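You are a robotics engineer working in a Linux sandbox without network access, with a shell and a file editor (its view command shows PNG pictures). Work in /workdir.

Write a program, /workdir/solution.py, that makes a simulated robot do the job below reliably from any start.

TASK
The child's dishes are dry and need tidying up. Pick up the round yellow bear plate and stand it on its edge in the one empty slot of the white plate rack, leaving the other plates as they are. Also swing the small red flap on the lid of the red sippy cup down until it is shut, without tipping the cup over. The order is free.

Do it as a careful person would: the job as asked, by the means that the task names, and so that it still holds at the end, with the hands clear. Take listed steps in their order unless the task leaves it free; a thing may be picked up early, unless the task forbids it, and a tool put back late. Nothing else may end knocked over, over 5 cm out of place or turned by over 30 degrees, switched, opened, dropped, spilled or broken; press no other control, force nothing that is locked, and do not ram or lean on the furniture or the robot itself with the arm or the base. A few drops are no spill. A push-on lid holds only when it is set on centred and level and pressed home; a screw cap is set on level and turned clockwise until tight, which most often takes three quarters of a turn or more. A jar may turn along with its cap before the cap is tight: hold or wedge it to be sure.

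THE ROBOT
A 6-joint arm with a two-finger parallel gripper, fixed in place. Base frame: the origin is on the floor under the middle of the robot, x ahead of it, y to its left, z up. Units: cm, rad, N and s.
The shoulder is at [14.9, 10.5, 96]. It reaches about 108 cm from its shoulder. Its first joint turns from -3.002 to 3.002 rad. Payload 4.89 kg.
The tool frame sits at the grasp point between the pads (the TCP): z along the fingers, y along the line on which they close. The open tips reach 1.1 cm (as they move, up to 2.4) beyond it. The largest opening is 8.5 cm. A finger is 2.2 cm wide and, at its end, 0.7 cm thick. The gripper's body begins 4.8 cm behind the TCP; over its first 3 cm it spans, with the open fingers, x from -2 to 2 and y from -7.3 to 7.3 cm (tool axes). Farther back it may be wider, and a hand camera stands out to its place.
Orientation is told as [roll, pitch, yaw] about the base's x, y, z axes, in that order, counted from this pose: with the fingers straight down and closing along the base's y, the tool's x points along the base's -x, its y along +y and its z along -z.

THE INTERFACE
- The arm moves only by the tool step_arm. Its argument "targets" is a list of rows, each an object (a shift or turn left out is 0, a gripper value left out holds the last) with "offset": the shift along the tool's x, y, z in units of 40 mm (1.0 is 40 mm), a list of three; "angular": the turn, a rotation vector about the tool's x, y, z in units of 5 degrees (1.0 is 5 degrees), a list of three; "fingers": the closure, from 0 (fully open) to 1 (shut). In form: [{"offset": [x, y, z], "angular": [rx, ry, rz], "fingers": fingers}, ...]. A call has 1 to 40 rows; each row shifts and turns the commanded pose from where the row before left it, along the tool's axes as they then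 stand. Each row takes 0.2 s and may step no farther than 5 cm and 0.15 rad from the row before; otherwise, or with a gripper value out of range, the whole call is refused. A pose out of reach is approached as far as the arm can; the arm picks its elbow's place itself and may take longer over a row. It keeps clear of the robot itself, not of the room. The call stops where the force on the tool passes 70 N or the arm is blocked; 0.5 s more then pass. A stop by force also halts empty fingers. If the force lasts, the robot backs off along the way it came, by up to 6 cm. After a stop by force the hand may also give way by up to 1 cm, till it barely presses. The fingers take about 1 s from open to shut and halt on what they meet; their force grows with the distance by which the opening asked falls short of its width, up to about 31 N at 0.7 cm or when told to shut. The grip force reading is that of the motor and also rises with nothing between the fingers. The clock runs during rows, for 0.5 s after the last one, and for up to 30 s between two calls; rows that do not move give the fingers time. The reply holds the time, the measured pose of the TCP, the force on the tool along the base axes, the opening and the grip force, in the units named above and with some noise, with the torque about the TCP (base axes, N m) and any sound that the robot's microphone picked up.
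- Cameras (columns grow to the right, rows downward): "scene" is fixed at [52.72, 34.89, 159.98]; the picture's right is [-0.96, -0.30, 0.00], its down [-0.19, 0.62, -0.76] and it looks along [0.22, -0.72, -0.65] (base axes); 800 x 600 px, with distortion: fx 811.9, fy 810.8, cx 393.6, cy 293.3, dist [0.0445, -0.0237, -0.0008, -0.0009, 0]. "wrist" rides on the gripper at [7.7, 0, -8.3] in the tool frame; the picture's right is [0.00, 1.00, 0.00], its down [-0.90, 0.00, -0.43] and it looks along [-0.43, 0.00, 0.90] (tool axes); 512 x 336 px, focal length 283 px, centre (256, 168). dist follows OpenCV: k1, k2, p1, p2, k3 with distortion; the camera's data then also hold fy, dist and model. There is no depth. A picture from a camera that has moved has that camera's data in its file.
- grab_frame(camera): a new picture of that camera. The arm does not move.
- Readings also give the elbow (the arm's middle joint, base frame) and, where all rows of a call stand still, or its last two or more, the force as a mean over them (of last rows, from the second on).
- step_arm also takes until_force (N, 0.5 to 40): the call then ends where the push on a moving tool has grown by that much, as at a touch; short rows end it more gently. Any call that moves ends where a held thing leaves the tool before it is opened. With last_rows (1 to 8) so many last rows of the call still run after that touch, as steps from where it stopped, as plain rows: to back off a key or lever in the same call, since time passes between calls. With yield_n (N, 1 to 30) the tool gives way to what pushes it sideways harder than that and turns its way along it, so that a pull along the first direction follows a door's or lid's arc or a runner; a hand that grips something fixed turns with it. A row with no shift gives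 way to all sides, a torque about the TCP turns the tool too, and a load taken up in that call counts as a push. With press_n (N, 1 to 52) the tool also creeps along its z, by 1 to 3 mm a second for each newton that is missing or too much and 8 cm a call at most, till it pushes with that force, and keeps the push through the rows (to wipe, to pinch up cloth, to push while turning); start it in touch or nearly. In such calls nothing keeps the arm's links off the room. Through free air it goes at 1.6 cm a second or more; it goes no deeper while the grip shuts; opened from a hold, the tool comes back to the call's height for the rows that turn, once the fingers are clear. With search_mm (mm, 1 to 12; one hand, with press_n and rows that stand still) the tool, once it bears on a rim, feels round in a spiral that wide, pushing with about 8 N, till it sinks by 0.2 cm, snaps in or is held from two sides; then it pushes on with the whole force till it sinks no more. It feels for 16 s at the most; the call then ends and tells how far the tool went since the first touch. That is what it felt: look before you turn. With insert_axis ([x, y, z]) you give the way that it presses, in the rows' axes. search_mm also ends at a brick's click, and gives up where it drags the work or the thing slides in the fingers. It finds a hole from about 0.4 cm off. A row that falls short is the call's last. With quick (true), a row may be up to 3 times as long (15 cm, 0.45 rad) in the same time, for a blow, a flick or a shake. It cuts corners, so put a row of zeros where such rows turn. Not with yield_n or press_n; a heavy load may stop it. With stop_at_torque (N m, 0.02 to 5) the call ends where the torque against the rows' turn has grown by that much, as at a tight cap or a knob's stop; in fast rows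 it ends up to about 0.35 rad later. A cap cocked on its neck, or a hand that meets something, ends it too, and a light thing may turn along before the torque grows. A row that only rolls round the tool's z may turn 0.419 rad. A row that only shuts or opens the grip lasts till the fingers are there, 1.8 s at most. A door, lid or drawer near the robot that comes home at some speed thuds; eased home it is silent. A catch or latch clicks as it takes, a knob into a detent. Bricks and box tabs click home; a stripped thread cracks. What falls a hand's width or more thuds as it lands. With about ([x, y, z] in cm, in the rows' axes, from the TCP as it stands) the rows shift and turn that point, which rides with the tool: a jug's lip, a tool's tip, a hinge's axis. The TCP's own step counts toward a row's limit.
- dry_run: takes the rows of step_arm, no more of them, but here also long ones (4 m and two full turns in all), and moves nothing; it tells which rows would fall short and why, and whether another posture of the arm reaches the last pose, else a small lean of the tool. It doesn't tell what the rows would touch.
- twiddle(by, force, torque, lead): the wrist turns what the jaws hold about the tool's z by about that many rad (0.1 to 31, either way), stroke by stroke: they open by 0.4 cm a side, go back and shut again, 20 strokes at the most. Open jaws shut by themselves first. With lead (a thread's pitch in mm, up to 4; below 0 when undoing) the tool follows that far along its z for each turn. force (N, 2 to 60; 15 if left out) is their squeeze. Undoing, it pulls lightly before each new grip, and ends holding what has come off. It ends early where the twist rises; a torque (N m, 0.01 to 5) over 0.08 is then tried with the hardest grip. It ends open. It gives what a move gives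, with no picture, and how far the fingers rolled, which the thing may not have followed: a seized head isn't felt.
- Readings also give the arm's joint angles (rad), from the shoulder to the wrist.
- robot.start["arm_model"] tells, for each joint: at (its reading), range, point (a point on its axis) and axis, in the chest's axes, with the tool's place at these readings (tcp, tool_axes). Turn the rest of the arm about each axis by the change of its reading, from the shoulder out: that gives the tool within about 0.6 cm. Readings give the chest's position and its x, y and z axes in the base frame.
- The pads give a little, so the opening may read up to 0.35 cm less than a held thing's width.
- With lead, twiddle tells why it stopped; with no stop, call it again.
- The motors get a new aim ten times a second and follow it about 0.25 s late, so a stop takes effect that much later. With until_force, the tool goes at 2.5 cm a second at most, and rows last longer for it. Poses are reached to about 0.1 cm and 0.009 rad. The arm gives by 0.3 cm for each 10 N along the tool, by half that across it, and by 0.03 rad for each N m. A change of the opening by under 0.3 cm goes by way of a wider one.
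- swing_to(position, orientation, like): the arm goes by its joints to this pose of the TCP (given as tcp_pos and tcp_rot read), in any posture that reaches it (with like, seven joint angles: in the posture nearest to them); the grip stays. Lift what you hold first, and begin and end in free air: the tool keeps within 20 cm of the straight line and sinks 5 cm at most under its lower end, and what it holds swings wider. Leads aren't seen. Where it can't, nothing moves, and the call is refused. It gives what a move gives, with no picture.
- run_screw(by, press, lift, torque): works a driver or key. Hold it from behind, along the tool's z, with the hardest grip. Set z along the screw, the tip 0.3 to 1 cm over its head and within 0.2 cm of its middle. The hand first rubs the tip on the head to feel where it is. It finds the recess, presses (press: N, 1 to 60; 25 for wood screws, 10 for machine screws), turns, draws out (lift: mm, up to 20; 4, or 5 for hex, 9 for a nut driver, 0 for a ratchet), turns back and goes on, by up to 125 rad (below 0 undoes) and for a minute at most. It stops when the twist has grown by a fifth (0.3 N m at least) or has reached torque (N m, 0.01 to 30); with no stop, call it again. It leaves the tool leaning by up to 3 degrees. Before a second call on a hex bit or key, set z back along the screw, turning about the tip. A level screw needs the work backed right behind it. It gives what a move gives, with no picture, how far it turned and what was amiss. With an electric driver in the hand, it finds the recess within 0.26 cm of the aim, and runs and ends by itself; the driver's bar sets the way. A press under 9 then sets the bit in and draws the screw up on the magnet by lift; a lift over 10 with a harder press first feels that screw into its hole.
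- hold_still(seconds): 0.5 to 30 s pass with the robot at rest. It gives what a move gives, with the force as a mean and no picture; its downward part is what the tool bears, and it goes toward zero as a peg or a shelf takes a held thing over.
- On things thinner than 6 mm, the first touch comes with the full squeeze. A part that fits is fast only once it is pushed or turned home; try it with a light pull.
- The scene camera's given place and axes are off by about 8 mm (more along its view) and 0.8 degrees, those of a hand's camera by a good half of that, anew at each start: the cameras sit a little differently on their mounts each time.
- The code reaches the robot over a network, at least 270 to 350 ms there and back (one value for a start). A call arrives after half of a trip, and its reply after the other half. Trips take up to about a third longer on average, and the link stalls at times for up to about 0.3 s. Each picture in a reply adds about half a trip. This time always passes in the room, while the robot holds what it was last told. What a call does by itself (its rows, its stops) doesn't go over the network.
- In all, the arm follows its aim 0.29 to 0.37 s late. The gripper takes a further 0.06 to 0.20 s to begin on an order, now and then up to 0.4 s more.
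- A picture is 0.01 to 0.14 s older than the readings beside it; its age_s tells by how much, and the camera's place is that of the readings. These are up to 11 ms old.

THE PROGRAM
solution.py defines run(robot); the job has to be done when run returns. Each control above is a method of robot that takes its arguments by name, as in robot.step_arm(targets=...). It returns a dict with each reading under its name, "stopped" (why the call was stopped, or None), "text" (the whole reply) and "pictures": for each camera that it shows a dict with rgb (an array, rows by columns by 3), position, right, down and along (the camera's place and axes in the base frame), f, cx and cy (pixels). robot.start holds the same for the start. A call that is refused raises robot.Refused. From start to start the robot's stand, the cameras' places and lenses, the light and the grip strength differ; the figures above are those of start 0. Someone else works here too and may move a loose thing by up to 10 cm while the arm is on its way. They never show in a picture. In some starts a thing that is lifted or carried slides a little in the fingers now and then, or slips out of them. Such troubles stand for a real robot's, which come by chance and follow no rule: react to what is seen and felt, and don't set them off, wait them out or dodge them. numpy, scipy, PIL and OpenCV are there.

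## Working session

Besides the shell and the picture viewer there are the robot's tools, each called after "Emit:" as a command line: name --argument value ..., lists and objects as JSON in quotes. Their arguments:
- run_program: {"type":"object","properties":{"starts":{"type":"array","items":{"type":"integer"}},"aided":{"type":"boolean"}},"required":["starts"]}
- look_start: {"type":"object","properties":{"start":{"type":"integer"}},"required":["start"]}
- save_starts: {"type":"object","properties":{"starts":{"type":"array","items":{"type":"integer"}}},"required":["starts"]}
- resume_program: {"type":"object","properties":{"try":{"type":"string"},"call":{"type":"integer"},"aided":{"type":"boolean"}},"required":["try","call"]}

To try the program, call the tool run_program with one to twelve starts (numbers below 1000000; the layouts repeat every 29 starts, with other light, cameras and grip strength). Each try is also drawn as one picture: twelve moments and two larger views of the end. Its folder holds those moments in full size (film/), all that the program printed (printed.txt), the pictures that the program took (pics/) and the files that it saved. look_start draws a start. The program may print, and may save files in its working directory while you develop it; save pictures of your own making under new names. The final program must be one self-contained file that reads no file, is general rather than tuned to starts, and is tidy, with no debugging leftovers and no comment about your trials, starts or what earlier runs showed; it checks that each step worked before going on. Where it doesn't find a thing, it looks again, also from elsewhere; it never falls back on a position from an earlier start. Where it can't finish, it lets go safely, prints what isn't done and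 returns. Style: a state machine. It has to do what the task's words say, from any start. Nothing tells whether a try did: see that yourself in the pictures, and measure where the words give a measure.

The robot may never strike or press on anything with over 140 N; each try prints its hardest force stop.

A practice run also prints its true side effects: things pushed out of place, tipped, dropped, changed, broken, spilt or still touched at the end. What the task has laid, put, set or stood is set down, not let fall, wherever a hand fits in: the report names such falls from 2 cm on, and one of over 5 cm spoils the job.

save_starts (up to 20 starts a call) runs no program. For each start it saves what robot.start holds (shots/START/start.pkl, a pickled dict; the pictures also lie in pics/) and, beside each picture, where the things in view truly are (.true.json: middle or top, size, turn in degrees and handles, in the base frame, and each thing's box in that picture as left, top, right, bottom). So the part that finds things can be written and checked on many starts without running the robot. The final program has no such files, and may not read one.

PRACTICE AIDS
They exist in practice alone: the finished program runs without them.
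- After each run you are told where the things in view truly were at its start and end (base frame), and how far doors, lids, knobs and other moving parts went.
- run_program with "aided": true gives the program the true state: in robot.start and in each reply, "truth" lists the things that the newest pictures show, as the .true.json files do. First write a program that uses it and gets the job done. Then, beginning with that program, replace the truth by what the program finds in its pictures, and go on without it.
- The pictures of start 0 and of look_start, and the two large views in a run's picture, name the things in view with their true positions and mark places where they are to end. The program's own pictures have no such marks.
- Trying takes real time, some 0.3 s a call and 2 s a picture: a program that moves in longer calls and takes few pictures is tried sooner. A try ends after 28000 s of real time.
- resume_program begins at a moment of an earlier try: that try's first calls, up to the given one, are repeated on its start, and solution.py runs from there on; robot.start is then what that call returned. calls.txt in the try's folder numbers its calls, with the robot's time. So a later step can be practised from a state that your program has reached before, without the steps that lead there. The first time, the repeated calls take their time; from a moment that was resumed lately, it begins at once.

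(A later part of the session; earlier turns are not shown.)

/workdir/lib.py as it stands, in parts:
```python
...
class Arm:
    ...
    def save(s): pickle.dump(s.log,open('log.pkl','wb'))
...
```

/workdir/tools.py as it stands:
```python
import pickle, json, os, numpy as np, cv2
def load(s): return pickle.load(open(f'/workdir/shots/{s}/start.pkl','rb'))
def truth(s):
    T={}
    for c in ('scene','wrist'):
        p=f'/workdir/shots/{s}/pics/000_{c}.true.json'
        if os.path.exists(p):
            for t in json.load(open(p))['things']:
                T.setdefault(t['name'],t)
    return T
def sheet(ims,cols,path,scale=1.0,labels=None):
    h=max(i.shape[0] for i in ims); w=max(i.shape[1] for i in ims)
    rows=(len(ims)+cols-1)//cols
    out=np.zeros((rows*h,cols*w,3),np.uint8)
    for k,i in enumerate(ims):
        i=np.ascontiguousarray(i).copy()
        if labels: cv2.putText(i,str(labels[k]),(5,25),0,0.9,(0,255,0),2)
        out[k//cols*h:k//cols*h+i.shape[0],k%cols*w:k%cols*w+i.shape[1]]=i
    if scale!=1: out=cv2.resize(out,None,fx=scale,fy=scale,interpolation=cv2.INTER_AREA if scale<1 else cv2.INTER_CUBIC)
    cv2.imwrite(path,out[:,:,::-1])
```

```bash
cd /workdir && cat src/f_job.py
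```

```text
# ---------------------------------------------------------------- the job

class State(Enum):
    SURVEY = auto()
    MEASURE_SLOT = auto()
    PLAN_GRASP = auto()
    APPROACH = auto()
    GRIP = auto()
    LIFT = auto()
    CHECK_SLOT = auto()
    INSERT = auto()
    RELEASE = auto()
    CHECK_PLATE = auto()
    PUT_BACK = auto()
    WITHDRAW = auto()
    CHECK_FLAP = auto()
    SHUT_FLAP = auto()
    FINISH = auto()


class Job:
    """The state machine: each state is the method of its name, which returns the next state."""

    def __init__(self, robot):
        self.robot = robot
        self.arm = Arm(robot)
        self.gains = {}
        self.mount = np.zeros(6)
        self.mat = None
        self.plate = self.slot = self.cup = self.flap = None
        self.grasp = self.way_back = None
        self.grip_pose = None  # the hand's pose that goes with self.plate while the plate is held
        self.to_do = ['plate', 'flap']
        self.not_done = []

    def run(self):
        visits = Counter()
        state = State.SURVEY
        while state is not State.FINISH:
            visits[state] += 1
            if visits[state] > MAX_VISITS:
                visits.clear()
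                state = self.give_up(f'too many attempts at {state.name}')
                continue
            try:
                state = getattr(self, state.name.lower())()
            except (Hindered, self.robot.Refused) as trouble:
                print(f'{state.name}: {trouble}')
                state = State.PUT_BACK if self.holding and state is not State.PUT_BACK else State.WITHDRAW
        self.finish()

    def give_up(self, reason):
        if not self.to_do:
            return State.FINISH
        self.not_done.append((self.to_do.pop(0), reason))
        return State.PUT_BACK if self.holding else State.WITHDRAW

    def next_part(self):
        if not self.to_do:
            return State.FINISH
        return State.CHECK_FLAP if self.to_do[0] == 'flap' and self.cup else State.SURVEY

    # ------------------------------------------------------------ looking and travelling

    def look(self, camera='wrist'):
        picture = self.robot.grab_frame(camera=camera)['pictures'][camera]
        if camera not in self.gains:
            self.gains[camera] = grey_gain(picture)
        return View(picture, self.gains[camera], self.mount if camera == 'wrist' else np.zeros(6))

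    def obstacles(self, things):
        return cKDTree(np.vstack([thing.outline() for thing in things if thing] + [np.zeros(3)]))

    def travel(self, goal, opening=FULL_OPENING):
        """Go through free air, in an arc where the straight way passes close to something."""
        obstacles = self.obstacles([self.plate, self.slot, self.cup])
        start = self.arm.pose
        arcs = [[start.toward(goal, t).shifted(height * np.sin(np.pi * t) * Z) for t in np.linspace(0, 1, 9)[1:]]
                for height in (0, 5, 10)]
        path = max(arcs, key=lambda arc: min(hand_clearance(obstacles, arc[:-1]), 3.0))
        self.arm.go([goal] if path is arcs[0] else path, opening=opening)

    def look_from(self, eye, target, down=X, opening=FULL_OPENING):
        self.travel(camera_pose(eye, target, down), opening)
        return self.look()

    def look_at_slot(self, flank):
        """Look into the slot from ahead (0) or a flank (1 or -1), with the camera rolled differently for each."""
        eye = self.slot.place([-21.5, 1.5 * abs(flank) + 10.5 * flank, 29.5])
        return self.look_from(eye, self.slot.place([1, 0, 10]), heading(self.slot.yaw - 90 * flank))

    def spot_cup(self, views):
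        """Bring the cup's place up to date from the first of these views that shows it."""
        grounds = SHOULDER[2] + np.arange(-24.0, 8, 2) if self.mat is None else self.mat + np.array([-2.0, 0, 2])
        cup = next(filter(None, (find_cup(view, grounds) for view in views)), None)
        self.cup = cup or self.cup
        return cup

    @property
    def holding(self):
        return self.grip_pose is not None and self.arm.pinches_wall

    def held_plate(self):
        return self.plate.carried(self.grip_pose, self.arm.pose)

    def measure_held(self, view):
        """See where the plate sits in the hand now, as it may have slid. True if its rim was seen."""
        held = self.held_plate()
        guesses = [Plate(held.centre + slide * self.arm.pose.axes[:, 2], held.normal) for slide in (0, -0.6, 0.7, 1.4)]
        seen = best_seen([fit_plate([view], guess, reach, 0.15) for guess in guesses for reach in (0.8, 2.0)], 0.4)
        if seen:
            self.plate, self.grip_pose = seen, self.arm.pose
        return seen is not None

    def carry(self, path, **options):
        """Follow a path with the plate. False if the plate has left the hand."""
        arrived = self.arm.follow(path, **options)
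        if self.holding and not arrived:
            raise Hindered('the plate did not get through')
        if not self.holding:
            print('The plate slipped out of the fingers.')
        return self.holding

    # ------------------------------------------------------------ states: finding things

    def survey(self):
        """Look over the counter, from one place after another, till all that is needed has been seen."""
        wants_plate = self.to_do[0] == 'plate'
        scene = self.look('scene')
        glimpse = find_plate([scene]) if wants_plate else None
        self.plate = None if wants_plate else self.plate
        spots = [glimpse.centre] if glimpse else []
        spots += [SHOULDER + 75 * heading(way) - 6 * Z for way in (-20, 0, -40, 20)]
        views, cup = [], None
        for spot in spots:
            views.append(self.look_from(spot + [-37, 0, 44], spot - 5 * X))
            if wants_plate:
                self.plate = self.plate or find_plate(views[-1:])
                if self.plate and self.mat is None:
                    self.mat = self.plate.outline()[:, 2].min()
                if self.mat is not None:
                    self.slot = self.slot or best_seen([find_slot(view, self.mat) for view in views], 0)
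            cup = cup or self.spot_cup(views[-1:] + [scene])
            if wants_plate and self.plate and self.slot:
                return State.CHECK_PLATE if self.stands_in_slot(self.plate, 3.0) else State.MEASURE_SLOT
            if cup and not wants_plate:
                return State.CHECK_FLAP
        missing = 'cup' if not wants_plate else 'empty slot' if self.plate else 'plate'
        return self.give_up(f'the {missing} was not to be seen')

    def measure_slot(self):
        """Measure the slot closely, and with it how the camera sits on the hand."""
        if self.mount.any():
            return State.PLAN_GRASP
        views = [self.look_at_slot(flank) for flank in (1, 0, -1)]
        slot, mount = fit_slot(views, self.slot, 1.5, fit_mount=True)
        if slot.share < 0.65:
            self.slot = find_slot(views[-1], self.mat)
            return State.MEASURE_SLOT if self.slot else State.SURVEY
        self.slot, self.mount = slot, mount
        return State.PLAN_GRASP

    # ------------------------------------------------------------ states: the plate

    def plan_grasp(self):
        """Measure the plate and choose where on its rim to take it."""
        aim = self.plate.centre
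        views = [self.look_from(aim + [-24, side, 31], aim - 2 * X) for side in (-5, 5)]
        self.plate = find_plate(views)
        self.spot_cup(views[::-1])
        if self.plate is None:
            return State.SURVEY
        if np.linalg.norm(self.plate.centre - aim) > 6:
            return State.PLAN_GRASP
        for grasp, path in ranked_grasps(self.plate, self.slot, self.obstacles([self.slot, self.cup]))[:40]:
            if self.arm.can_follow(path):
                self.grasp = grasp
                return State.APPROACH
        print('There is no clear way to take the plate as it lies.')
        return State.SURVEY

    def plate_lies_as_planned(self, view):
        seen = fit_plate([view], self.plate, 1.0, 0.02)
        return seen.share > 0.45 and np.linalg.norm(seen.centre - self.plate.centre) < 0.8

    def approach(self):
        """Bring the open fingers down beside the rim, watching that nothing has been moved."""
        self.travel(self.grasp.hover(), GRIP_OPENING)
        view, cup = self.look(), self.cup
        if not self.plate_lies_as_planned(view):
            return State.PLAN_GRASP
        if self.spot_cup([view, self.look('scene')]) and cup and np.linalg.norm((self.cup.top - cup.top)[:2]) > 3.5:
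            return State.PLAN_GRASP
        self.arm.go([self.grasp.beside(2.5)], touch=4)
        return State.GRIP if self.plate_lies_as_planned(self.look()) else State.WITHDRAW

    def grip(self):
        """Feel for the mat, slide the lower finger under the wall and shut the upper one on it."""
        arm, grasp = self.arm, self.grasp
        arm.go([grasp.beside(0.7)], step=0.5, touch=4)
        if self.plate.tilt < 3 and not arm.follow([grasp.beside(-0.5)], step=0.15, touch=3):
            grasp.plate.centre[2] += arm.pose.at[2] - grasp.beside(0).at[2]
        for height in (0.2, 0.35):
            arm.follow([arm.pose.shifted((grasp.beside(height).at - arm.pose.at) @ self.plate.normal
                                         * self.plate.normal)])
            if arm.follow([grasp.around(height)], step=0.4, touch=8):
                break
        short = (grasp.around().at - arm.pose.at) @ grasp.inward
        if short > 1.5:
            return State.WITHDRAW
        for opening in (1.8, 0.7):
            arm.follow([grasp.around(height, opening).shifted(-short * grasp.inward)], opening=opening)
        arm.set_fingers(0.0)
        self.grip_pose = arm.pose
        return State.LIFT if self.holding and self.measure_held(self.look()) else State.WITHDRAW

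    def lift(self):
        """Tip the plate up on its far edge, lift it and turn it to face the way the other plates do."""
        tipping, lifting, turning = self.grasp.route(self.arm.pose, self.held_plate(), self.slot)
        self.way_back = [self.arm.pose]
        for path in (tipping, lifting, turning):
            if not self.carry(path):
                return State.WITHDRAW
            self.way_back = path[::-1] + self.way_back
        return State.CHECK_SLOT

    def check_slot(self):
        """From ahead of the rack, see that the slot is still where it was, and still empty."""
        for ahead in (11, 16):
            goal = over_slot(self.arm.pose, self.held_plate(), self.slot, ahead, SEAT_HEIGHT + 17)
            if not self.carry([self.arm.pose.toward(goal, t) for t in eased(14)]):
                return State.WITHDRAW
            view = self.look()
            self.measure_held(view)
            seen = fit_slot([view], self.slot, 0.8, 0.05)[0]
            if seen.share > 0.4:
                self.slot = seen if np.linalg.norm(seen.origin - self.slot.origin) > 0.3 else self.slot
                return State.INSERT
            moved = find_slot(view, self.slot.origin[2])
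            if moved:
                moved.origin[2] = self.slot.origin[2]
                self.slot = fit_slot([view], moved, 1.5, 0.05)[0]
                return State.CHECK_SLOT
        self.slot, self.mount = None, np.zeros(6)
        return State.PUT_BACK

    def insert(self):
        """Lower the plate between the wires till it meets the bottom of the slot."""
        arm = self.arm

        def at_height(rise):
            return over_slot(arm.pose, self.held_plate(), self.slot, 0, SEAT_HEIGHT + rise)

        if not self.carry([arm.pose.toward(at_height(16), t) for t in eased(8)]):
            return State.WITHDRAW
        self.measure_held(self.look())
        if arm.follow([at_height(15), at_height(2)], step=0.5, touch=4):
            arm.follow([at_height(-2)], step=0.2, touch=4)
        if not self.holding:
            return State.WITHDRAW
        if self.held_plate().centre[2] < self.slot.origin[2] + SEAT_HEIGHT + 1.3:
            return State.RELEASE
        print('The plate met something on its way into the slot.')
        return State.CHECK_SLOT if self.carry([arm.pose.shifted(at_height(17).at[2] * Z - arm.pose.at[2] * Z)],
                                              step=1.0) else State.WITHDRAW

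    def release(self):
        """Lean the plate back toward the wire behind it, let go and draw the fingers off."""
        foot = self.held_plate().centre - PLATE_RADIUS * Z
        self.arm.follow([self.arm.pose.turned(turn(heading(self.slot.yaw + 90), 4), foot)], step=0.3, touch=3)
        self.arm.set_fingers(1.7)
        self.plate, self.grip_pose = self.held_plate(), None
        self.arm.go([self.arm.pose.backed_off(7)], step=1.0)
        return State.CHECK_PLATE

    def stands_in_slot(self, plate, tolerance):
        middle = plate.centre - PLATE_DEPTH / 2 * plate.normal
        return (np.all(np.abs(middle - self.slot.place([0, 0, SEAT_HEIGHT])) < tolerance)
                and angle_between(plate.normal, -heading(self.slot.yaw)) < 20)

    def check_plate(self):
        expected = Plate(self.slot.place([-0.5, 0, SEAT_HEIGHT]), turn(Z, self.slot.yaw) @ turn(Y, 5) @ -X)
        for flank in (0, 1):
            seen = fit_plate([self.look_at_slot(flank)], expected, 2.0, 0.2)
            if seen.share > 0.55 and self.stands_in_slot(seen, 1.5):
                self.plate = seen
                self.to_do.remove('plate')
                return self.next_part()
        return State.SURVEY

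    def put_back(self):
        """Take the plate back along its way and lay it down where it was."""
        arm = self.arm
        top, *_, start = self.way_back
        if len(self.way_back) > 1:
            self.carry([arm.pose.shifted(max(0, top.at[2] - arm.pose.at[2]) * Z)], step=1.5)
            self.carry([arm.pose.toward(top, t) for t in eased(14)] + self.way_back[:-25])
        self.measure_held(self.look())
        ground = self.grasp.plate.outline()[:, 2].min()
        for pose in rocking(arm.pose, self.held_plate(), start.axes, ground)[::19]:
            arm.follow([pose], step=0.5, touch=8)
        return State.WITHDRAW

    def withdraw(self):
        """Open the fingers a little, and draw them back the way they point."""
        self.grip_pose = None
        if self.arm.opening < 1.2:
            self.arm.set_fingers(1.2)
        clear = self.arm.pose.backed_off(7)
        self.arm.follow([clear], step=1.0, touch=15)
        self.arm.follow([clear.shifted([-5, 0, 6])], step=2.0)
        return self.next_part()

    # ------------------------------------------------------------ states: the flap

    def check_flap(self):
        """Measure the cup and how its flap stands."""
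        aim = self.cup.top
        views = [self.look_from(aim + eye, aim, opening=0.0) for eye in ([-12, -7, 22], [-13, 5, 18])]
        if not self.spot_cup(views[::-1]):
            return State.SURVEY
        cup = fit_cup(views, self.cup)
        self.flap = fit_flap(views, cup) if cup.share > 0.6 and np.linalg.norm(cup.top - aim) < 4 else None
        if self.flap is None:
            return State.CHECK_FLAP
        self.cup = cup
        if self.flap.angle > FLAP_SHUT_ANGLE:
            return State.SHUT_FLAP
        self.to_do.remove('flap')
        return self.next_part()

    def shut_flap(self):
        """With shut fingers, sweep the flap over from behind and press it lightly onto the spout."""
        arm, flap = self.arm, self.flap
        for lean in (0, 15, 30):
            axes = turn(Y, -lean) @ turn(Z, (flap.yaw + 90) % 180 - 90) @ FINGERS_DOWN
            base = flap.hinge - FINGER_TIP * axes[:, 2] + FINGER_WIDTH / 2 * np.sin(np.radians(lean)) * Z
            above, behind, past, pressed = (Pose(base + along * heading(flap.yaw) + height * Z, axes) for along, height
                                            in ((-3.4, 6.5), (-3.4, 1.25), (1.15, 1.2), (1.45, -0.5)))
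            if arm.can_follow([above, behind, past, pressed]):
                break
        else:
            return self.give_up('the flap is out of reach')
        self.travel(above, opening=0.0)
        seen = fit_cup([self.look()], self.cup, 0.1)
        if seen.share > 0.5 and np.linalg.norm(seen.top - self.cup.top) < 0.5:
            if arm.follow([behind], step=0.5, touch=3) and arm.follow([past], step=0.5, touch=3):
                arm.follow([pressed], step=0.2, touch=4)
            arm.go([arm.pose.shifted((above.at[2] - arm.pose.at[2]) * Z)], step=2.0)
        return State.CHECK_FLAP

    def finish(self):
        """Take the hand clear and tell how the job stands."""
        self.arm.follow([self.arm.pose.shifted([-12, 0, 8])], step=3.0)
        parts = {'plate': 'the yellow plate does not stand in the rack', 'flap': "the sippy cup's flap is not shut"}
        for part, reason in self.not_done:
            print(f'Not done: {parts[part]} ({reason}).')
        if not self.not_done:
            print("Done: the yellow plate stands in the rack and the sippy cup's flap is shut.")


def run(robot):
    Job(robot).run()
```

```bash
cd /workdir && ls runs | tail -8; ls runs/012_start12 runs/012_start12/pics; cat runs/012_start12/moves.txt; cat tv.py data.py
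```

```text
010_start15
010_start16
010_start17
010_start8
010_start9
011_start2
012_start12
012_start39
runs/012_start12:
calls.txt
film
film.png
log.pkl
moves.txt
pics
printed.txt
solution.py

runs/012_start12/pics:
000_scene.json
000_scene.png
000_wrist.json
000_wrist.png
001_scene.json
001_scene.png
006_scene.json
006_scene.png
008_wrist.json
008_wrist.png
011_wrist.json
011_wrist.png
013_wrist.json
013_wrist.png
016_wrist.json
016_wrist.png
018_wrist.json
018_wrist.png
021_wrist.json
021_wrist.png
025_wrist.json
025_wrist.png
026_scene.json
026_scene.png
029_wrist.json
029_wrist.png
039_wrist.json
039_wrist.png
046_wrist.json
046_wrist.png
049_wrist.json
049_wrist.png
055_wrist.json
055_wrist.png
063_scene.json
063_scene.png
068_scene.json
068_scene.png
072_scene.json
072_scene.png
077_scene.json
077_scene.png
085_wrist.json
085_wrist.png
087_wrist.json
087_wrist.png
091_wrist.json
091_wrist.png
098_wrist.json
098_wrist.png
100_wrist.json
100_wrist.png
SURVEY
   1 pic {'camera': 'scene'}
      TRUTH yellow bear plate [ 89.  -16.   89.9] -90.0 0 None
      TRUTH front plate rack slot [ 74.7 -35.9  89.7] -90.0 None None
      TRUTH sippy cup flap [ 76.6  -2.6 100.1] None None 110.0
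   2 16  [61.14, -7.49, 144.25] F [0.3, -0.2, -0.3] w 8.53 t 5.1   REACH
WITHDRAW
   3 8 15 [61.04, -7.47, 144.31] F [-0.5, 0.1, 0.4] w 8.53 t 6.4   REACH
   4 8  [60.8, -7.45, 144.54] F [-0.8, -0.9, 0.0] w 8.53 t 7.5   REACH
   -> SURVEY cpu 0.0 plate None slot None cup None flap None grasp None
SURVEY
   5 pic {'camera': 'scene'}
   6 4  [58.27, -11.58, 131.8] F [0.6, -0.4, 0.0] w 8.53 t 11.7   
   7 pic {'camera': 'wrist'}
      TRUTH sippy cup lid [76.8 -2.6 95.1] -86.0 0 None
   -> MEASURE_SLOT cpu 3.0 plate (array([ 88.64, -16.28,  90.04]), array([-0.,  0.,  1.]), np.float64(1.0)) slot (array([ 74.47, -36.28,  87.89]), np.float64(-0.5), np.float64(0.82)) cup (array([77.92, -2.4 , 97.35]), 96, np.float64(0.95)) flap None grasp None
MEASURE_SLOT
   8 12  [59.68, -31.46, 111.87] F [0.8, 0.0, 0.1] w 8.53 t 16.8   
   9 pic {'camera': 'wrist'}
   10 12  [63.27, -36.17, 112.86] F [1.1, 1.5, 0.8] w 8.53 t 20.7   
   11 pic {'camera': 'wrist'}
   12 12  [60.04, -38.79, 111.27] F [-0.3, 0.0, -0.6] w 8.53 t 24.6   
   13 pic {'camera': 'wrist'}
   -> PLAN_GRASP cpu 0.2 plate (array([ 88.64, -16.28,  90.04]), array([-0.,  0.,  1.]), np.float64(1.0)) slot (array([ 74.71, -35.91,  88.09]), np.float64(-0.3), np.float64(0.86)) cup (array([77.92, -2.4 , 97.35]), 96, np.float64(0.95)) flap None grasp None
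PLAN_GRASP
   14 13  [73.59, -20.08, 115.13] F [-0.6, 0.5, -0.6] w 8.53 t 28.8   
   15 pic {'camera': 'wrist'}
   16 3  [73.68, -12.49, 115.14] F [0.5, -0.5, 0.3] w 8.53 t 30.9   
   17 pic {'camera': 'wrist'}
   18 dry every row is in reach
   -> APPROACH cpu 2.4 plate (array([ 88.67, -16.02,  90.06]), array([-0.01, -0.  ,  1.  ]), np.float64(0.98)) slot (array([ 74.71, -35.91,  88.09]), np.float64(-0.3), np.float64(0.86)) cup (array([76.76, -2.5 , 98.91]), 92, np.float64(0.88)) flap None grasp (-6, 1, 1.3)
APPROACH
   19 11  [71.7, -14.07, 107.27] F [0.4, 0.2, -0.7] w 3.28 t 37.1   
   20 pic {'camera': 'wrist'}
   21 pic {'camera': 'scene'}
   22 4 4 [76.83, -14.82, 94.64] F [-0.2, 0.4, -0.8] w 3.28 t 44.9   
   23 pic {'camera': 'wrist'}
   -> GRIP cpu 0.5 plate (array([ 88.67, -16.02,  90.06]), array([-0.01, -0.  ,  1.  ]), np.float64(0.98)) slot (array([ 74.71, -35.91,  88.09]), np.float64(-0.3), np.float64(0.86)) cup (array([74.71, -3.77, 98.25]), 96, np.float64(0.98)) flap None grasp (-6, 1, 1.3)
GRIP
   24 4 4 [76.8, -14.82, 92.77] F [1.2, 0.2, 0.2] w 3.28 t 47.2   
   25 8 3 [76.73, -14.81, 92.02] F [-1.3, 0.3, 0.4] w 3.28 t 49.6 stopped in row 8: the force on the tool changed by as much a  
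   26 1  [76.81, -14.81, 92.23] F [0.2, 0.1, 0.4] w 3.28 t 50.8   
   27 11 8 [81.01, -15.22, 92.28] F [-1.0, 0.3, -1.1] w 3.28 t 54.0   
   28 1  [80.68, -15.06, 91.66] F [-0.3, 1.4, 0.9] w 1.75 t 56.0   
   29 1  [80.25, -15.18, 91.36] F [2.6, 0.8, 1.0] w 0.77 t 57.2   
   30 1  [80.24, -15.16, 91.49] F [3.9, 0.2, 1.7] w 0.46 t 58.8   
   31 pic {'camera': 'wrist'}
      TRUTH yellow bear plate [ 90.1 -16.4  90. ] -91.0 1 None
   -> LIFT cpu 0.5 plate (array([ 89.79, -16.57,  90.  ]), array([-0.03, -0.02,  1.  ]), np.float64(0.63)) slot (array([ 74.71, -35.91,  88.09]), np.float64(-0.3), np.float64(0.86)) cup (array([74.71, -3.77, 98.25]), 96, np.float64(0.98)) flap None grasp (-6, 1, 1.3)
LIFT
   32 20  [80.17, -15.34, 103.44] F [1.3, 0.9, -1.7] w 0.46 t 64.7   
   33 16  [71.99, -11.82, 123.5] F [-0.4, -0.9, -3.2] w 0.46 t 68.9   
   34 36  [71.84, -11.85, 123.71] F [0.2, 0.3, -3.5] w 0.46 t 77.1   
   -> CHECK_SLOT cpu 0.0 plate (array([ 73.43, -11.36, 114.08]), array([-1.  ,  0.04,  0.02]), np.float64(0.63)) slot (array([ 74.71, -35.91,  88.09]), np.float64(-0.3), np.float64(0.86)) cup (array([74.71, -3.77, 98.25]), 96, np.float64(0.98)) flap None grasp (-6, 1, 1.3)
CHECK_SLOT
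   35 14  [61.83, -36.38, 125.7] F [0.2, -1.1, -3.6] w 0.46 t 80.9   
   36 pic {'camera': 'wrist'}
   37 14  [56.65, -36.66, 125.87] F [0.4, -0.1, -2.1] w 0.46 t 85.9   
   38 pic {'camera': 'wrist'}
   -> PUT_BACK cpu 1.2 plate (array([ 58.46, -35.97, 116.4 ]), array([-1.,  0., -0.]), np.float64(0.66)) slot None cup (array([74.71, -3.77, 98.25]), 96, np.float64(0.98)) flap None grasp (-6, 1, 1.3)
PUT_BACK
   39 1  [56.66, -36.66, 125.87] F [-0.1, -0.2, -3.5] w 0.46 t 88.0   
   40 40  [71.86, -11.78, 123.56] F [-0.5, 0.2, -3.9] w 0.39 t 97.1   
   41 22  [79.11, -14.54, 108.06] F [0.0, -0.3, -2.7] w 0.39 t 102.5   
   42 pic {'camera': 'wrist'}
      TRUTH yellow bear plate [ 84.1 -15.2  98.4] -96.0 52 None
   43 7 8 [79.11, -14.53, 104.8] F [-1.8, 0.4, 0.6] w 0.39 t 105.7   
   44 24 8 [78.96, -14.59, 92.93] F [0.2, 0.3, -1.8] w 0.39 t 111.7   
   -> WITHDRAW cpu 0.5 plate (array([ 88.7 , -15.97,  90.32]), array([ 0.05, -0.06,  1.  ]), np.float64(0.66)) slot None cup (array([74.71, -3.77, 98.25]), 96, np.float64(0.98)) flap None grasp (-6, 1, 1.3)
WITHDRAW
   45 1  [79.06, -14.57, 92.95] F [1.0, 0.6, -2.6] w 1.19 t 113.8   
   46 7 15 [73.82, -14.04, 97.63] F [1.0, 0.4, 0.0] w 1.19 t 117.6   
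   47 4  [68.83, -13.94, 103.39] F [-0.6, 1.0, -0.8] w 1.19 t 119.4   
   -> SURVEY cpu 0.0 plate (array([ 83.63, -15.44,  98.99]), array([ 0.77, -0.15,  0.62]), np.float64(0.66)) slot None cup (array([74.71, -3.77, 98.25]), 96, np.float64(0.98)) flap None grasp (-6, 1, 1.3)
SURVEY
   48 pic {'camera': 'scene'}
      TRUTH yellow bear plate [ 89.4 -15.8  89.9] -91.0 0 None
   49 13  [66.7, -19.2, 143.91] F [-0.8, 0.1, 0.0] w 8.5 t 125.3   REACH
WITHDRAW
   50 7 15 [66.38, -19.14, 144.22] F [0.3, 1.1, 0.5] w 8.5 t 126.5   REACH
   51 8  [66.07, -19.07, 144.48] F [-0.2, 0.7, 0.3] w 8.5 t 127.7   REACH
   -> SURVEY cpu 0.0 plate None slot None cup (array([74.71, -3.77, 98.25]), 96, np.float64(0.98)) flap None grasp (-6, 1, 1.3)
SURVEY
   52 pic {'camera': 'scene'}
   53 3  [66.06, -19.06, 144.53] F [-0.6, 0.5, 1.0] w 8.5 t 130.5   REACH
WITHDRAW
   54 8 15 [65.85, -19.05, 144.78] F [0.6, 0.6, -0.2] w 8.5 t 131.7   REACH
   55 8  [65.31, -18.97, 145.35] F [-0.3, 0.0, -0.6] w 8.5 t 132.9   REACH
   -> SURVEY cpu 0.0 plate None slot None cup (array([74.71, -3.77, 98.25]), 96, np.float64(0.98)) flap None grasp (-6, 1, 1.3)
SURVEY
   56 pic {'camera': 'scene'}
   57 32  [32.53, -38.14, 136.13] F [0.4, 0.8, -0.2] w 8.5 t 137.9   REACH
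WITHDRAW
   58 7 15 [32.57, -38.16, 136.38] F [-0.1, 0.1, 0.9] w 8.5 t 139.1   REACH
   59 8  [32.57, -38.16, 136.39] F [-0.8, 0.4, 0.1] w 8.5 t 140.3   REACH
   -> SURVEY cpu 0.0 plate None slot None cup (array([74.71, -3.77, 98.25]), 96, np.float64(0.98)) flap None grasp (-6, 1, 1.3)
SURVEY
   60 pic {'camera': 'scene'}
   61 10  [54.49, -32.22, 144.22] F [-0.3, 1.0, 0.8] w 8.5 t 144.8   REACH
WITHDRAW
   62 8 15 [54.4, -32.13, 144.39] F [0.1, 0.7, -0.3] w 8.5 t 146.1   REACH
   63 8  [54.13, -32.12, 144.62] F [-0.8, 0.2, 0.1] w 8.5 t 147.4   REACH
   -> SURVEY cpu 0.0 plate None slot None cup (array([74.71, -3.77, 98.25]), 96, np.float64(0.98)) flap None grasp (-6, 1, 1.3)
WITHDRAW
   64 7 15 [54.06, -32.01, 144.73] F [-0.6, 0.6, -0.1] w 8.5 t 148.6   REACH
   65 8  [53.83, -32.01, 144.93] F [0.0, 0.0, 0.4] w 8.5 t 149.8   REACH
   -> CHECK_FLAP cpu 0.0 plate None slot None cup (array([74.71, -3.77, 98.25]), 96, np.float64(0.98)) flap None grasp (-6, 1, 1.3)
CHECK_FLAP
   66 11  [70.78, -8.36, 112.47] F [0.3, -0.5, -0.4] w 0.0 t 153.1   
   67 pic {'camera': 'wrist'}
   68 5  [70.66, -0.68, 109.74] F [0.3, -0.5, -0.4] w 0.0 t 155.6   
   69 pic {'camera': 'wrist'}
   -> SHUT_FLAP cpu 1.0 plate None slot None cup (array([76.61, -2.72, 98.77]), 96, np.float64(0.78)) flap [183.3  105.46] grasp (-6, 1, 1.3)
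SHUT_FLAP
   70 dry every row is in reach
   71 3  [79.28, -2.29, 108.27] F [-0.3, -0.6, 0.5] w 0.0 t 158.9   
   72 pic {'camera': 'wrist'}
   73 11 3 [79.26, -2.67, 102.92] F [0.6, 0.1, 0.7] w 0.0 t 162.6   
   74 10 3 [74.75, -2.92, 102.9] F [0.8, 0.5, -1.1] w 0.0 t 165.6   
   75 9 4 [74.46, -2.9, 101.95] F [-0.7, 0.3, 0.0] w 0.0 t 168.1 stopped in row 8: the force on the tool changed by as much a thud 
   76 4  [74.52, -2.91, 108.17] F [-0.2, -0.4, 0.1] w 0.0 t 169.9   
   -> CHECK_FLAP cpu 0.1 plate None slot None cup (array([76.61, -2.72, 98.77]), 96, np.float64(0.78)) flap [183.3  105.46] grasp (-6, 1, 1.3)
CHECK_FLAP
   77 3  [72.58, -7.31, 113.11] F [-0.2, 0.9, 0.1] w 0.0 t 171.5   
   78 pic {'camera': 'wrist'}
      TRUTH sippy cup flap [75.2 -2.8 99.3] None None -0.0
   79 5  [72.64, 0.48, 110.21] F [-0.7, -0.3, 0.6] w 0.0 t 174.0   
   80 pic {'camera': 'wrist'}
   -> FINISH cpu 1.0 plate None slot None cup (array([76.57, -2.71, 98.84]), 96, np.float64(0.93)) flap [183.07  -7.24] grasp (-6, 1, 1.3)
FINISH
   81 5  [60.6, 0.62, 118.22] F [-0.1, -0.7, -0.2] w 0.0 t 177.4   
   -> None cpu 0.0 plate None slot None cup (array([76.57, -2.71, 98.84]), 96, np.float64(0.93)) flap [183.07  -7.24] grasp (-6, 1, 1.3)
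import time,sys
exec(open('/workdir/src/a_base.py').read()); exec(open('/workdir/src/b_plate.py').read())
import os
for f in ('c_rack','d_cup'):
    if os.path.exists(f'/workdir/src/{f}.py'): exec(open(f'/workdir/src/{f}.py').read())
from tools import load,truth,sheet
from data import *
np.set_printoptions(precision=2,suppress=True,linewidth=170)
def draw(p,view,pts,col=(0,0,255),im=None):
    im=np.ascontiguousarray(p['rgb']).copy() if im is None else im
    for u in view.project(pts): 
        if view.shows(u): im[int(round(u[1])),int(round(u[0]))]=col
    return im
import pickle
MF='/workdir/tmp/mounts.pkl'; MOUNT=pickle.load(open(MF,'rb')) if os.path.exists(MF) else {}
def V(run,tag,cal=True):
    g=grey_gain(get(run,'ov')[0])
    if cal and run not in MOUNT:
        MOUNT[run]=fit_slot([V(run,k,False) for k in('r1','r2','r3')],Slot(np.array([74.7,-35.9,88])+shift(run),0),1.5,fit_mount=True)[1]
        pickle.dump(MOUNT,open(MF,'wb'))
    return View(get(run,tag)[0],g,MOUNT[run] if cal else np.zeros(6))
def toolR(r): return Rotation.from_euler('xyz',r['tcp_rot']).as_matrix()@np.diag([-1.,1,-1])
import pickle, glob, numpy as np
RUNS=['009_start1','009_start3','009_start7']+['010_start%d'%s for s in range(8,18)]
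OLD=['008_start%d'%s for s in (2,4,5,6)]
_c={}
def log(run):
    if run not in _c: _c[run]=pickle.load(open(f'/workdir/runs/{run}/log.pkl','rb'))
    return _c[run]
def get(run,tag,cam='wrist'):
    "picture, truth dict, last reading"
    last=None
    for t,r in log(run):
        if 'tcp_pos' in r: last=r
        if t==tag and cam in r.get('pictures',{}):
            return r['pictures'][cam],{x['name']:x for x in r.get('truth',[])},last
    return None,None,None
def shift(run):
    s=int(run.split('start')[1])%29
    k={21:1,22:2,23:1,24:2,25:1,26:2,27:1,28:2}.get(s,s%3)
    return np.array([[0,0,0],[5,5,0],[-5,5,0]][k],float)
```

```bash
cd /workdir && cat tools.py; python - <<'E'
from PIL import Image
import glob
fs=['008_wrist','025_wrist','029_wrist','039_wrist','046_wrist','049_wrist']
ims=[Image.open(f'runs/012_start12/pics/{f}.png').convert('RGB') for f in fs]
W=Image.new('RGB',(512*3,336*2))
for i,m in enumerate(ims): W.paste(m,(512*(i%3),336*(i//3)))
W.save('tmp/s12.png')
E
```

```text
import pickle, json, os, numpy as np, cv2
def load(s): return pickle.load(open(f'/workdir/shots/{s}/start.pkl','rb'))
def truth(s):
    T={}
    for c in ('scene','wrist'):
        p=f'/workdir/shots/{s}/pics/000_{c}.true.json'
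        if os.path.exists(p):
            for t in json.load(open(p))['things']:
                T.setdefault(t['name'],t)
    return T
def sheet(ims,cols,path,scale=1.0,labels=None):
    h=max(i.shape[0] for i in ims); w=max(i.shape[1] for i in ims)
    rows=(len(ims)+cols-1)//cols
    out=np.zeros((rows*h,cols*w,3),np.uint8)
    for k,i in enumerate(ims):
        i=np.ascontiguousarray(i).copy()
        if labels: cv2.putText(i,str(labels[k]),(5,25),0,0.9,(0,255,0),2)
        out[k//cols*h:k//cols*h+i.shape[0],k%cols*w:k%cols*w+i.shape[1]]=i
    if scale!=1: out=cv2.resize(out,None,fx=scale,fy=scale,interpolation=cv2.INTER_AREA if scale<1 else cv2.INTER_CUBIC)
    cv2.imwrite(path,out[:,:,::-1])
```

View /workdir/tmp/s12.png

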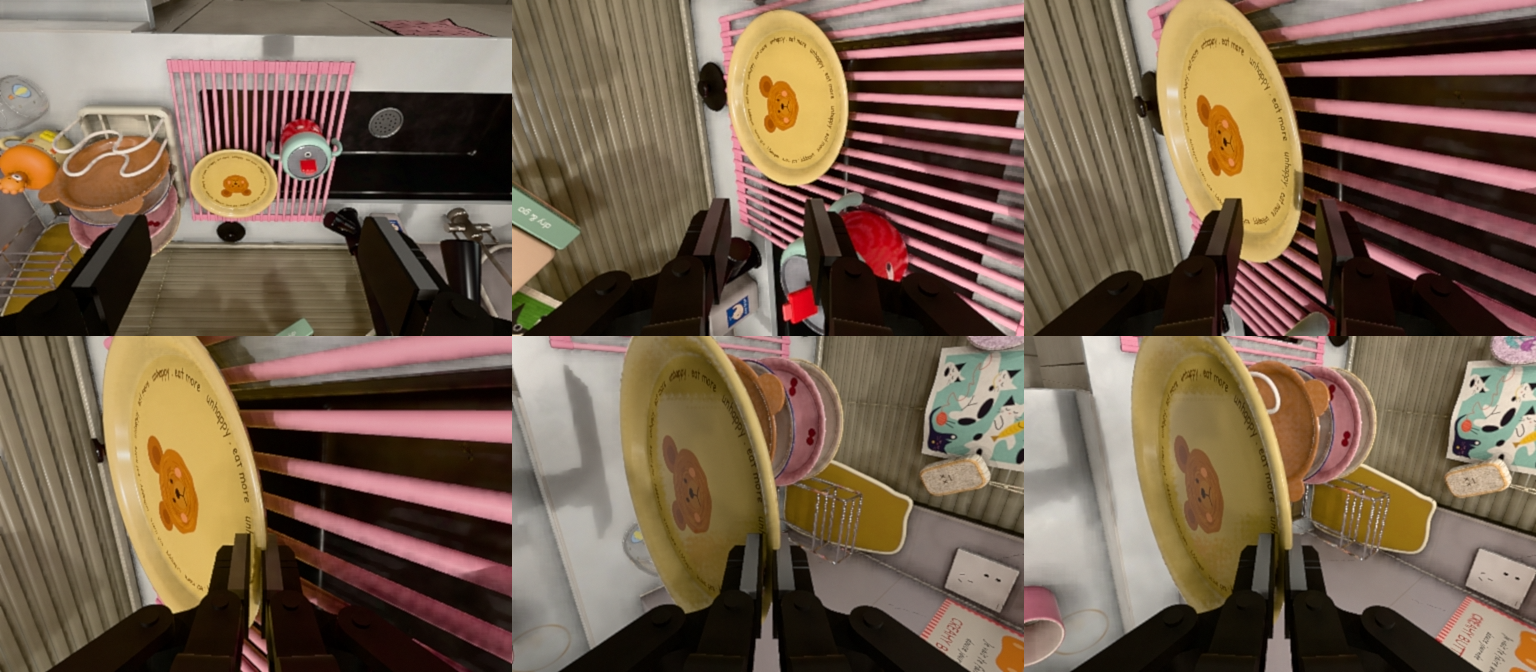

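View /workdir/runs/012_start12/pics/001_scene.png

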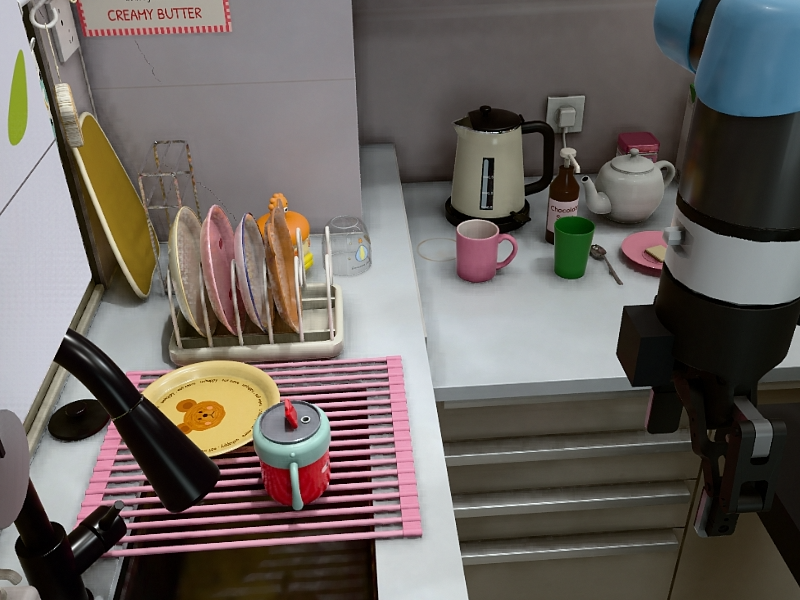

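```bash
cd /workdir && cat e7.py; ls runs/010_start12; cat runs/010_start12/printed.txt | head -80
```

```text
def run(robot):
    a=Arm(robot); T={}; F={}
    def see(tag,cams=('wrist',)):
        for c in cams:
            rep=a.pic(c,tag)
            for t in rep.get('truth',[]):
                n=t['name']
                if n in('yellow bear plate','sippy cup flap','front plate rack slot','sippy cup lid'):
                    pos=np.array(t.get('centre',t.get('top')))
                    if n not in T or np.abs(pos-T[n][0]).max()>0.15:
                        print('   TRUTH',tag,n,pos,t.get('yaw'),t.get('tilt'),t.get('now'),'rel',np.round(a.R.T@(pos-a.p),2) if n[0]=='y' else '',file=LOG)
                    T[n]=(pos,t)
                if t['name'] not in ('drying rack rod',):
                    pos=np.array(t.get('centre',t.get('top')))
                    if n in F and n!='yellow bear plate' and 'flap' not in n and np.abs(pos-F[n]).max()>1: print('JUMP',tag,n,F[n],pos,t.get('yaw'))
                    F[n]=pos
    def view(tag,e,t,d,**kw):
        a.go(*look_pose(e,t,d),tag=tag,**kw); see(tag)
    try:
        a.go([a.p[0],a.p[1],max(a.p[2],122)])
        view('ov',(52,-14,134),(84,-17,90),(1,0,0)); see('ov',('scene',))
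        if 'front plate rack slot' not in T: print('NO TRUTH'); return
        o=T['front plate rack slot'][0]-[0,0,1.7]
        view('r2',o+(-21,12,28),o+(1,0,10),(0,-1,0))
        view('r1',o+(-22,0,30),o+(1,0,10),(1,0,0))
        view('r3',o+(-21,-9,30),o+(1,0,10),(0,1,0))
        c=T['yellow bear plate'][0]
        view('p1',c+(-20,-4,32),c+(-4,4,0),(0,1,0))
        el=42; R=rim_pose(0,el,1); w=3.2
        def tcp(tip,w): return np.array(tip)-R[:,2]*2.35-R[:,1]*w/2
        c=T['yellow bear plate'][0]
        tip=np.array([c[0]-11.5,c[1],90.5])
        a.go(tcp(tip,w)+[-5,0,14],R,fingers=0.63,tag='pre'); see('p2')
        if np.abs(T['yellow bear plate'][0]-c).max()>0.5: print('MOVED'); see('moved',('scene',))
        c=T['yellow bear plate'][0]; tip=np.array([c[0]-11.5,c[1],90.5])
        a.go(tcp(tip,w)+[0,0,1],R,tag='pre3',until_force=6); see('p3',('wrist','scene'))
        if np.abs(T['yellow bear plate'][0]-c).max()>0.5: print('MOVED LATE'); see('moved',('scene',)); return
        tip[2]=88.6
        a.go(tcp(tip,w)+[0,0,1.2],R,step=0.6,until_force=4,tag='low')
        a.go(tcp(tip,w),R,step=0.15,until_force=3,tag='touch')
        tip[2]=(a.p+R[:,2]*2.35+R[:,1]*w/2)[2]+0.12; print('tip z',tip[2],file=LOG)
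        tip[0]=c[0]-7.2
        a.go(tcp(tip,w),R,step=0.5,until_force=8,tag='slide'); feel(a,'slid')
        follow(a,[(tcp(tip,w),R)],'x')
        a.go(tcp(tip,1.8),R,fingers=1-1.8/8.5,tag='close'); a.go(tcp(tip,0.5),R,fingers=1-.7/8.5,tag='close'); a.grip(1); feel(a,'shut'); see('shut')
        p0=tcp(tip,0.5); h=88.8-p0[2]; rho=9.3
        def lean(phi):
            f=np.radians(phi)
            z=88.85+0.45*(phi/48)**2+max((rho+7.3)*np.sin(f)-h*np.cos(f),(rho+9.3)*np.sin(f)-(h+2.0)*np.cos(f))
            return np.array([p0[0]-phi/48,p0[1],z]),rot([0,1,0],phi)@R
        for lo,hi in ((0,16),(16,32),(32,48)):
            follow(a,[lean(f) for f in np.arange(lo+2,hi+1,2)],'tilt%d'%hi); feel(a,'tilt')
        see('tilted')
        p1=a.p.copy(); R1=rot([0,1,0],48)@R
        ease=lambda n:(1-np.cos(np.linspace(0,np.pi,n+1)[1:]))/2
        follow(a,[(p1+t*np.array([-0.5,0,4]),R1) for t in ease(6)],'lift'); see('lifted')
        p1=a.p.copy(); p2=np.array([c[0]-17,c[1]+4,121.5])
        follow(a,[(p1+(p2-p1)*[t,t*t,t**0.8],R1) for t in ease(16)],'high'); see('high')
        R3=rim_pose(0,48,-1)
        follow(a,[(p2,rot([0,0,1],-180*t)@rot([0,1,0],48+42*t)@R) for t in ease(38)],'roll'); see('rolled')
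        p=o+[-1.3,-0.15,37]
        follow(a,[(p2+(p-p2)*[t,t,min(1,3*t)],R3) for t in ease(16)],'over'); see('over',('wrist','scene'))
        if a.rep['width']<0.15: print('LOST'); return
        p[2]=116; a.go(p,R3,step=0.5,until_force=4,tag='down'); see('half')
        p[2]=107; a.go(p,R3,step=0.4,until_force=4,tag='seat'); see('seat'); feel(a,'seat')
        foot=a.p+[0.3,0,-19]; Q=rot([0,1,0],4)
        a.go(foot+Q@(a.p-foot),Q@R3,step=0.3,until_force=3,tag='lean')
        a.grip(0.8); a.go(a.p-a.R[:,2]*7,step=1,tag='back'); a.grip(0)
        view('c2',o+(-21,12,28),o+(1,0,10),(0,-1,0))
        view('c1',o+(-22,0,30),o+(1,0,10),(1,0,0)); see('c1',('scene',))
        f=np.array(T['sippy cup flap'][1]['pivot'])
        view('k1',f+(-12,-7,22),f,(1,0,0),fingers=1)
        f=np.array(T['sippy cup flap'][1]['pivot'])
        view('k2',f+(-13,5,17),f,(1,0,0))
        f=np.array(T['sippy cup flap'][1]['pivot']); ax=unit(T['sippy cup flap'][1]['axis']); d=np.cross(ax,[0,0,1])
        R=R0
        a.go(f+d*3.2+[0,0,9],R,tag='above'); see('k3')
        if np.abs(np.array(T['sippy cup flap'][1]['pivot'])-f).max()>0.3: print('CUP MOVED LATE'); see('moved',('scene',)); return
        a.go(f+d*3.2+[0,0,3.8],R,step=0.5,until_force=3,tag='behind')
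        a.go(f-d*1.3+[0,0,3.7],R,step=0.5,until_force=3,tag='push')
        a.go(f-d*1.6+[0,0,2.0],R,step=0.2,until_force=4,tag='press')
        a.go(f+d*2.0+[0,0,9],R,tag='above'); see('f3')
        view('f2',f+(-13,5,17),f,(1,0,0)); see('end',('scene',))
    finally: a.save()
calls.txt
film
film.png
log.pkl
moves.txt
pics
printed.txt
solution.py
```

```bash
cd /workdir && python - <<'E'
import json
for t in json.load(open('shots/0/pics/000_scene.true.json'))['things']: print({k:v for k,v in t.items() if k!='box'})
E
cat runs/012_start39/moves.txt | head -60
```

```text
{'name': 'yellow bear plate', 'centre': [89.0, -16.0, 89.9], 'size': [19.1, 18.6, 2.2], 'yaw': -90.0, 'tilt': 0, 'foot_top_z': [88.8, 91.0]}
{'name': 'front plate rack slot', 'top': [74.7, -35.9, 89.7], 'size': [20.0, 3.6], 'yaw': -90.0}
{'name': 'sippy cup flap', 'centre': [76.6, -2.6, 100.1], 'handles': [[77.1, -2.6, 101.5]], 'moves': 'turns', 'axis': [-0.07, 1.0, 0.0], 'pivot': [76.2, -2.7, 99.2], 'now': 110.0, 'shut_open': [0.0, 120.0]}
{'name': 'brown eared plate', 'centre': [79.3, -36.1, 99.0], 'size': [19.1, 19.3, 2.2], 'yaw': -90.0, 'tilt': 82, 'foot_top_z': [89.3, 108.7]}
{'name': 'sippy cup lid', 'centre': [76.8, -2.6, 95.1], 'size': [14.0, 8.8, 7.3], 'yaw': -86.0, 'tilt': 0, 'foot_top_z': [91.5, 98.7]}
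{'name': 'blue rimmed plate', 'centre': [83.5, -35.9, 98.2], 'size': [17.8, 17.8, 2.2], 'yaw': -90.0, 'tilt': 83, 'foot_top_z': [89.3, 107.2]}
{'name': 'red sippy cup', 'centre': [76.8, -2.6, 93.2], 'size': [7.9, 7.7, 8.8], 'yaw': -86.0, 'tilt': 0, 'foot_top_z': [88.8, 97.6]}
{'name': 'drying rack rod', 'centre': [82.3, -20.9, 88.4], 'moves': 'turns', 'axis': [-1.0, 0.0, 0.0], 'pivot': [82.3, -19.9, 88.4], 'now': -0.0, 'shut_open': [-60.0, 75.0]}
{'name': 'drying rack rod', 'centre': [82.3, -22.7, 88.4], 'moves': 'turns', 'axis': [-1.0, 0.0, 0.0], 'pivot': [82.3, -21.8, 88.4], 'now': 0.0, 'shut_open': [-60.0, 75.0]}
{'name': 'drying rack rod', 'centre': [82.3, -19.0, 88.4], 'moves': 'turns', 'axis': [-1.0, 0.0, 0.0], 'pivot': [82.3, -18.1, 88.4], 'now': 0.0, 'shut_open': [-60.0, 75.0]}
{'name': 'drying rack rod', 'centre': [82.3, -24.6, 88.4], 'moves': 'turns', 'axis': [-1.0, 0.0, 0.0], 'pivot': [82.3, -23.6, 88.4], 'now': 0.0, 'shut_open': [-60.0, 75.0]}
{'name': 'drying rack rod', 'centre': [82.3, -17.1, 88.4], 'moves': 'turns', 'axis': [-1.0, 0.0, 0.0], 'pivot': [82.3, -16.2, 88.4], 'now': -0.0, 'shut_open': [-60.0, 75.0]}
SURVEY
   1 pic {'camera': 'scene'}
      TRUTH yellow bear plate [ 94.  -11.   89.9] -90.0 0 None
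      TRUTH front plate rack slot [ 79.7 -30.9  89.7] -90.0 None None
      TRUTH sippy cup flap [ 81.6   2.4 100.1] None None 110.0
      TRUTH sippy cup lid [81.8  2.4 95.1] -86.0 0 None
   2 20  [12.26, -18.55, 134.79] F [-0.1, 0.0, 0.9] w 8.55 t 5.1   REACH
WITHDRAW
   3 7 15 [11.36, -18.45, 141.74] F [-0.6, 0.1, -1.0] w 8.55 t 8.9   
   4 4  [10.58, -18.54, 142.78] F [-0.5, -1.0, 0.2] w 8.55 t 10.1   REACH
   -> SURVEY cpu 0.0 plate None slot None cup None flap None grasp None
SURVEY
   5 pic {'camera': 'scene'}
   6 5  [10.59, -18.54, 142.77] F [0.0, -0.5, 0.4] w 8.55 t 12.6   REACH
WITHDRAW
   7 8 15 [10.6, -18.51, 142.84] F [0.3, 0.1, -0.2] w 8.55 t 13.8   REACH
   8 8  [10.6, -18.52, 142.84] F [-0.7, -0.3, -0.5] w 8.55 t 15.0   REACH
   -> SURVEY cpu 0.0 plate None slot None cup None flap None grasp None
SURVEY
   9 pic {'camera': 'scene'}
   10 5  [10.6, -18.52, 142.84] F [-0.5, 0.2, -1.0] w 8.55 t 17.3   REACH
WITHDRAW
   11 8 15 [10.6, -18.52, 142.84] F [-0.1, 1.1, -0.3] w 8.55 t 18.5   REACH
   12 8  [10.6, -18.52, 142.84] F [-0.6, 0.3, 0.2] w 8.55 t 19.7   REACH
   -> SURVEY cpu 0.0 plate None slot None cup None flap None grasp None
SURVEY
   13 pic {'camera': 'scene'}
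   14 5  [10.6, -18.52, 142.84] F [-0.6, -0.9, 0.0] w 8.55 t 22.6   REACH
WITHDRAW
   15 8 15 [10.6, -18.52, 142.84] F [0.8, -0.7, -0.5] w 8.55 t 23.8   REACH
   16 8  [10.6, -18.52, 142.84] F [-0.7, -0.5, 0.0] w 8.55 t 25.0   REACH
   -> SURVEY cpu 0.0 plate None slot None cup None flap None grasp None
SURVEY
   17 pic {'camera': 'scene'}
   18 5  [10.6, -18.52, 142.84] F [-0.1, 0.2, 0.3] w 8.55 t 27.6   REACH
WITHDRAW
   19 8 15 [10.6, -18.52, 142.84] F [0.1, 0.0, 0.4] w 8.55 t 28.9   REACH
   20 8  [10.6, -18.52, 142.84] F [-0.8, 0.2, 0.3] w 8.55 t 30.1   REACH
   -> SURVEY cpu 0.0 plate None slot None cup None flap None grasp None
SURVEY
   21 pic {'camera': 'scene'}
   22 5  [10.6, -18.52, 142.84] F [0.3, 0.4, 0.6] w 8.55 t 32.8   REACH
WITHDRAW
   23 8 15 [10.6, -18.52, 142.84] F [-0.2, 0.2, 0.0] w 8.55 t 34.0   REACH
   24 8  [10.6, -18.52, 142.84] F [-0.6, -0.3, -0.8] w 8.55 t 35.2   REACH
   -> SURVEY cpu 0.0 plate None slot None cup None flap None grasp None
WITHDRAW
   25 8 15 [10.6, -18.52, 142.84] F [1.0, 0.3, -0.2] w 8.55 t 36.4   REACH
   26 8  [10.6, -18.52, 142.84] F [-0.2, 0.9, 0.5] w 8.55 t 37.7   REACH
   -> SURVEY cpu 0.0 plate None slot None cup None flap None grasp None
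SURVEY
   27 pic {'camera': 'scene'}
   28 13  [22.29, -17.53, 138.83] F [-0.8, -0.1, -0.1] w 8.55 t 40.1   REACH
WITHDRAW
   29 8 15 [21.29, -17.64, 146.03] F [0.8, -0.8, 0.7] w 8.55 t 43.9   
   30 4  [16.32, -17.63, 151.7] F [-0.4, -0.8, 0.0] w 8.55 t 45.7   
   -> SURVEY cpu 0.0 plate None slot None cup None flap None grasp None
SURVEY
   31 pic {'camera': 'scene'}
   32 12  [57.44, -15.01, 127.42] F [-0.3, 0.8, 0.5] w 8.55 t 49.8   
```

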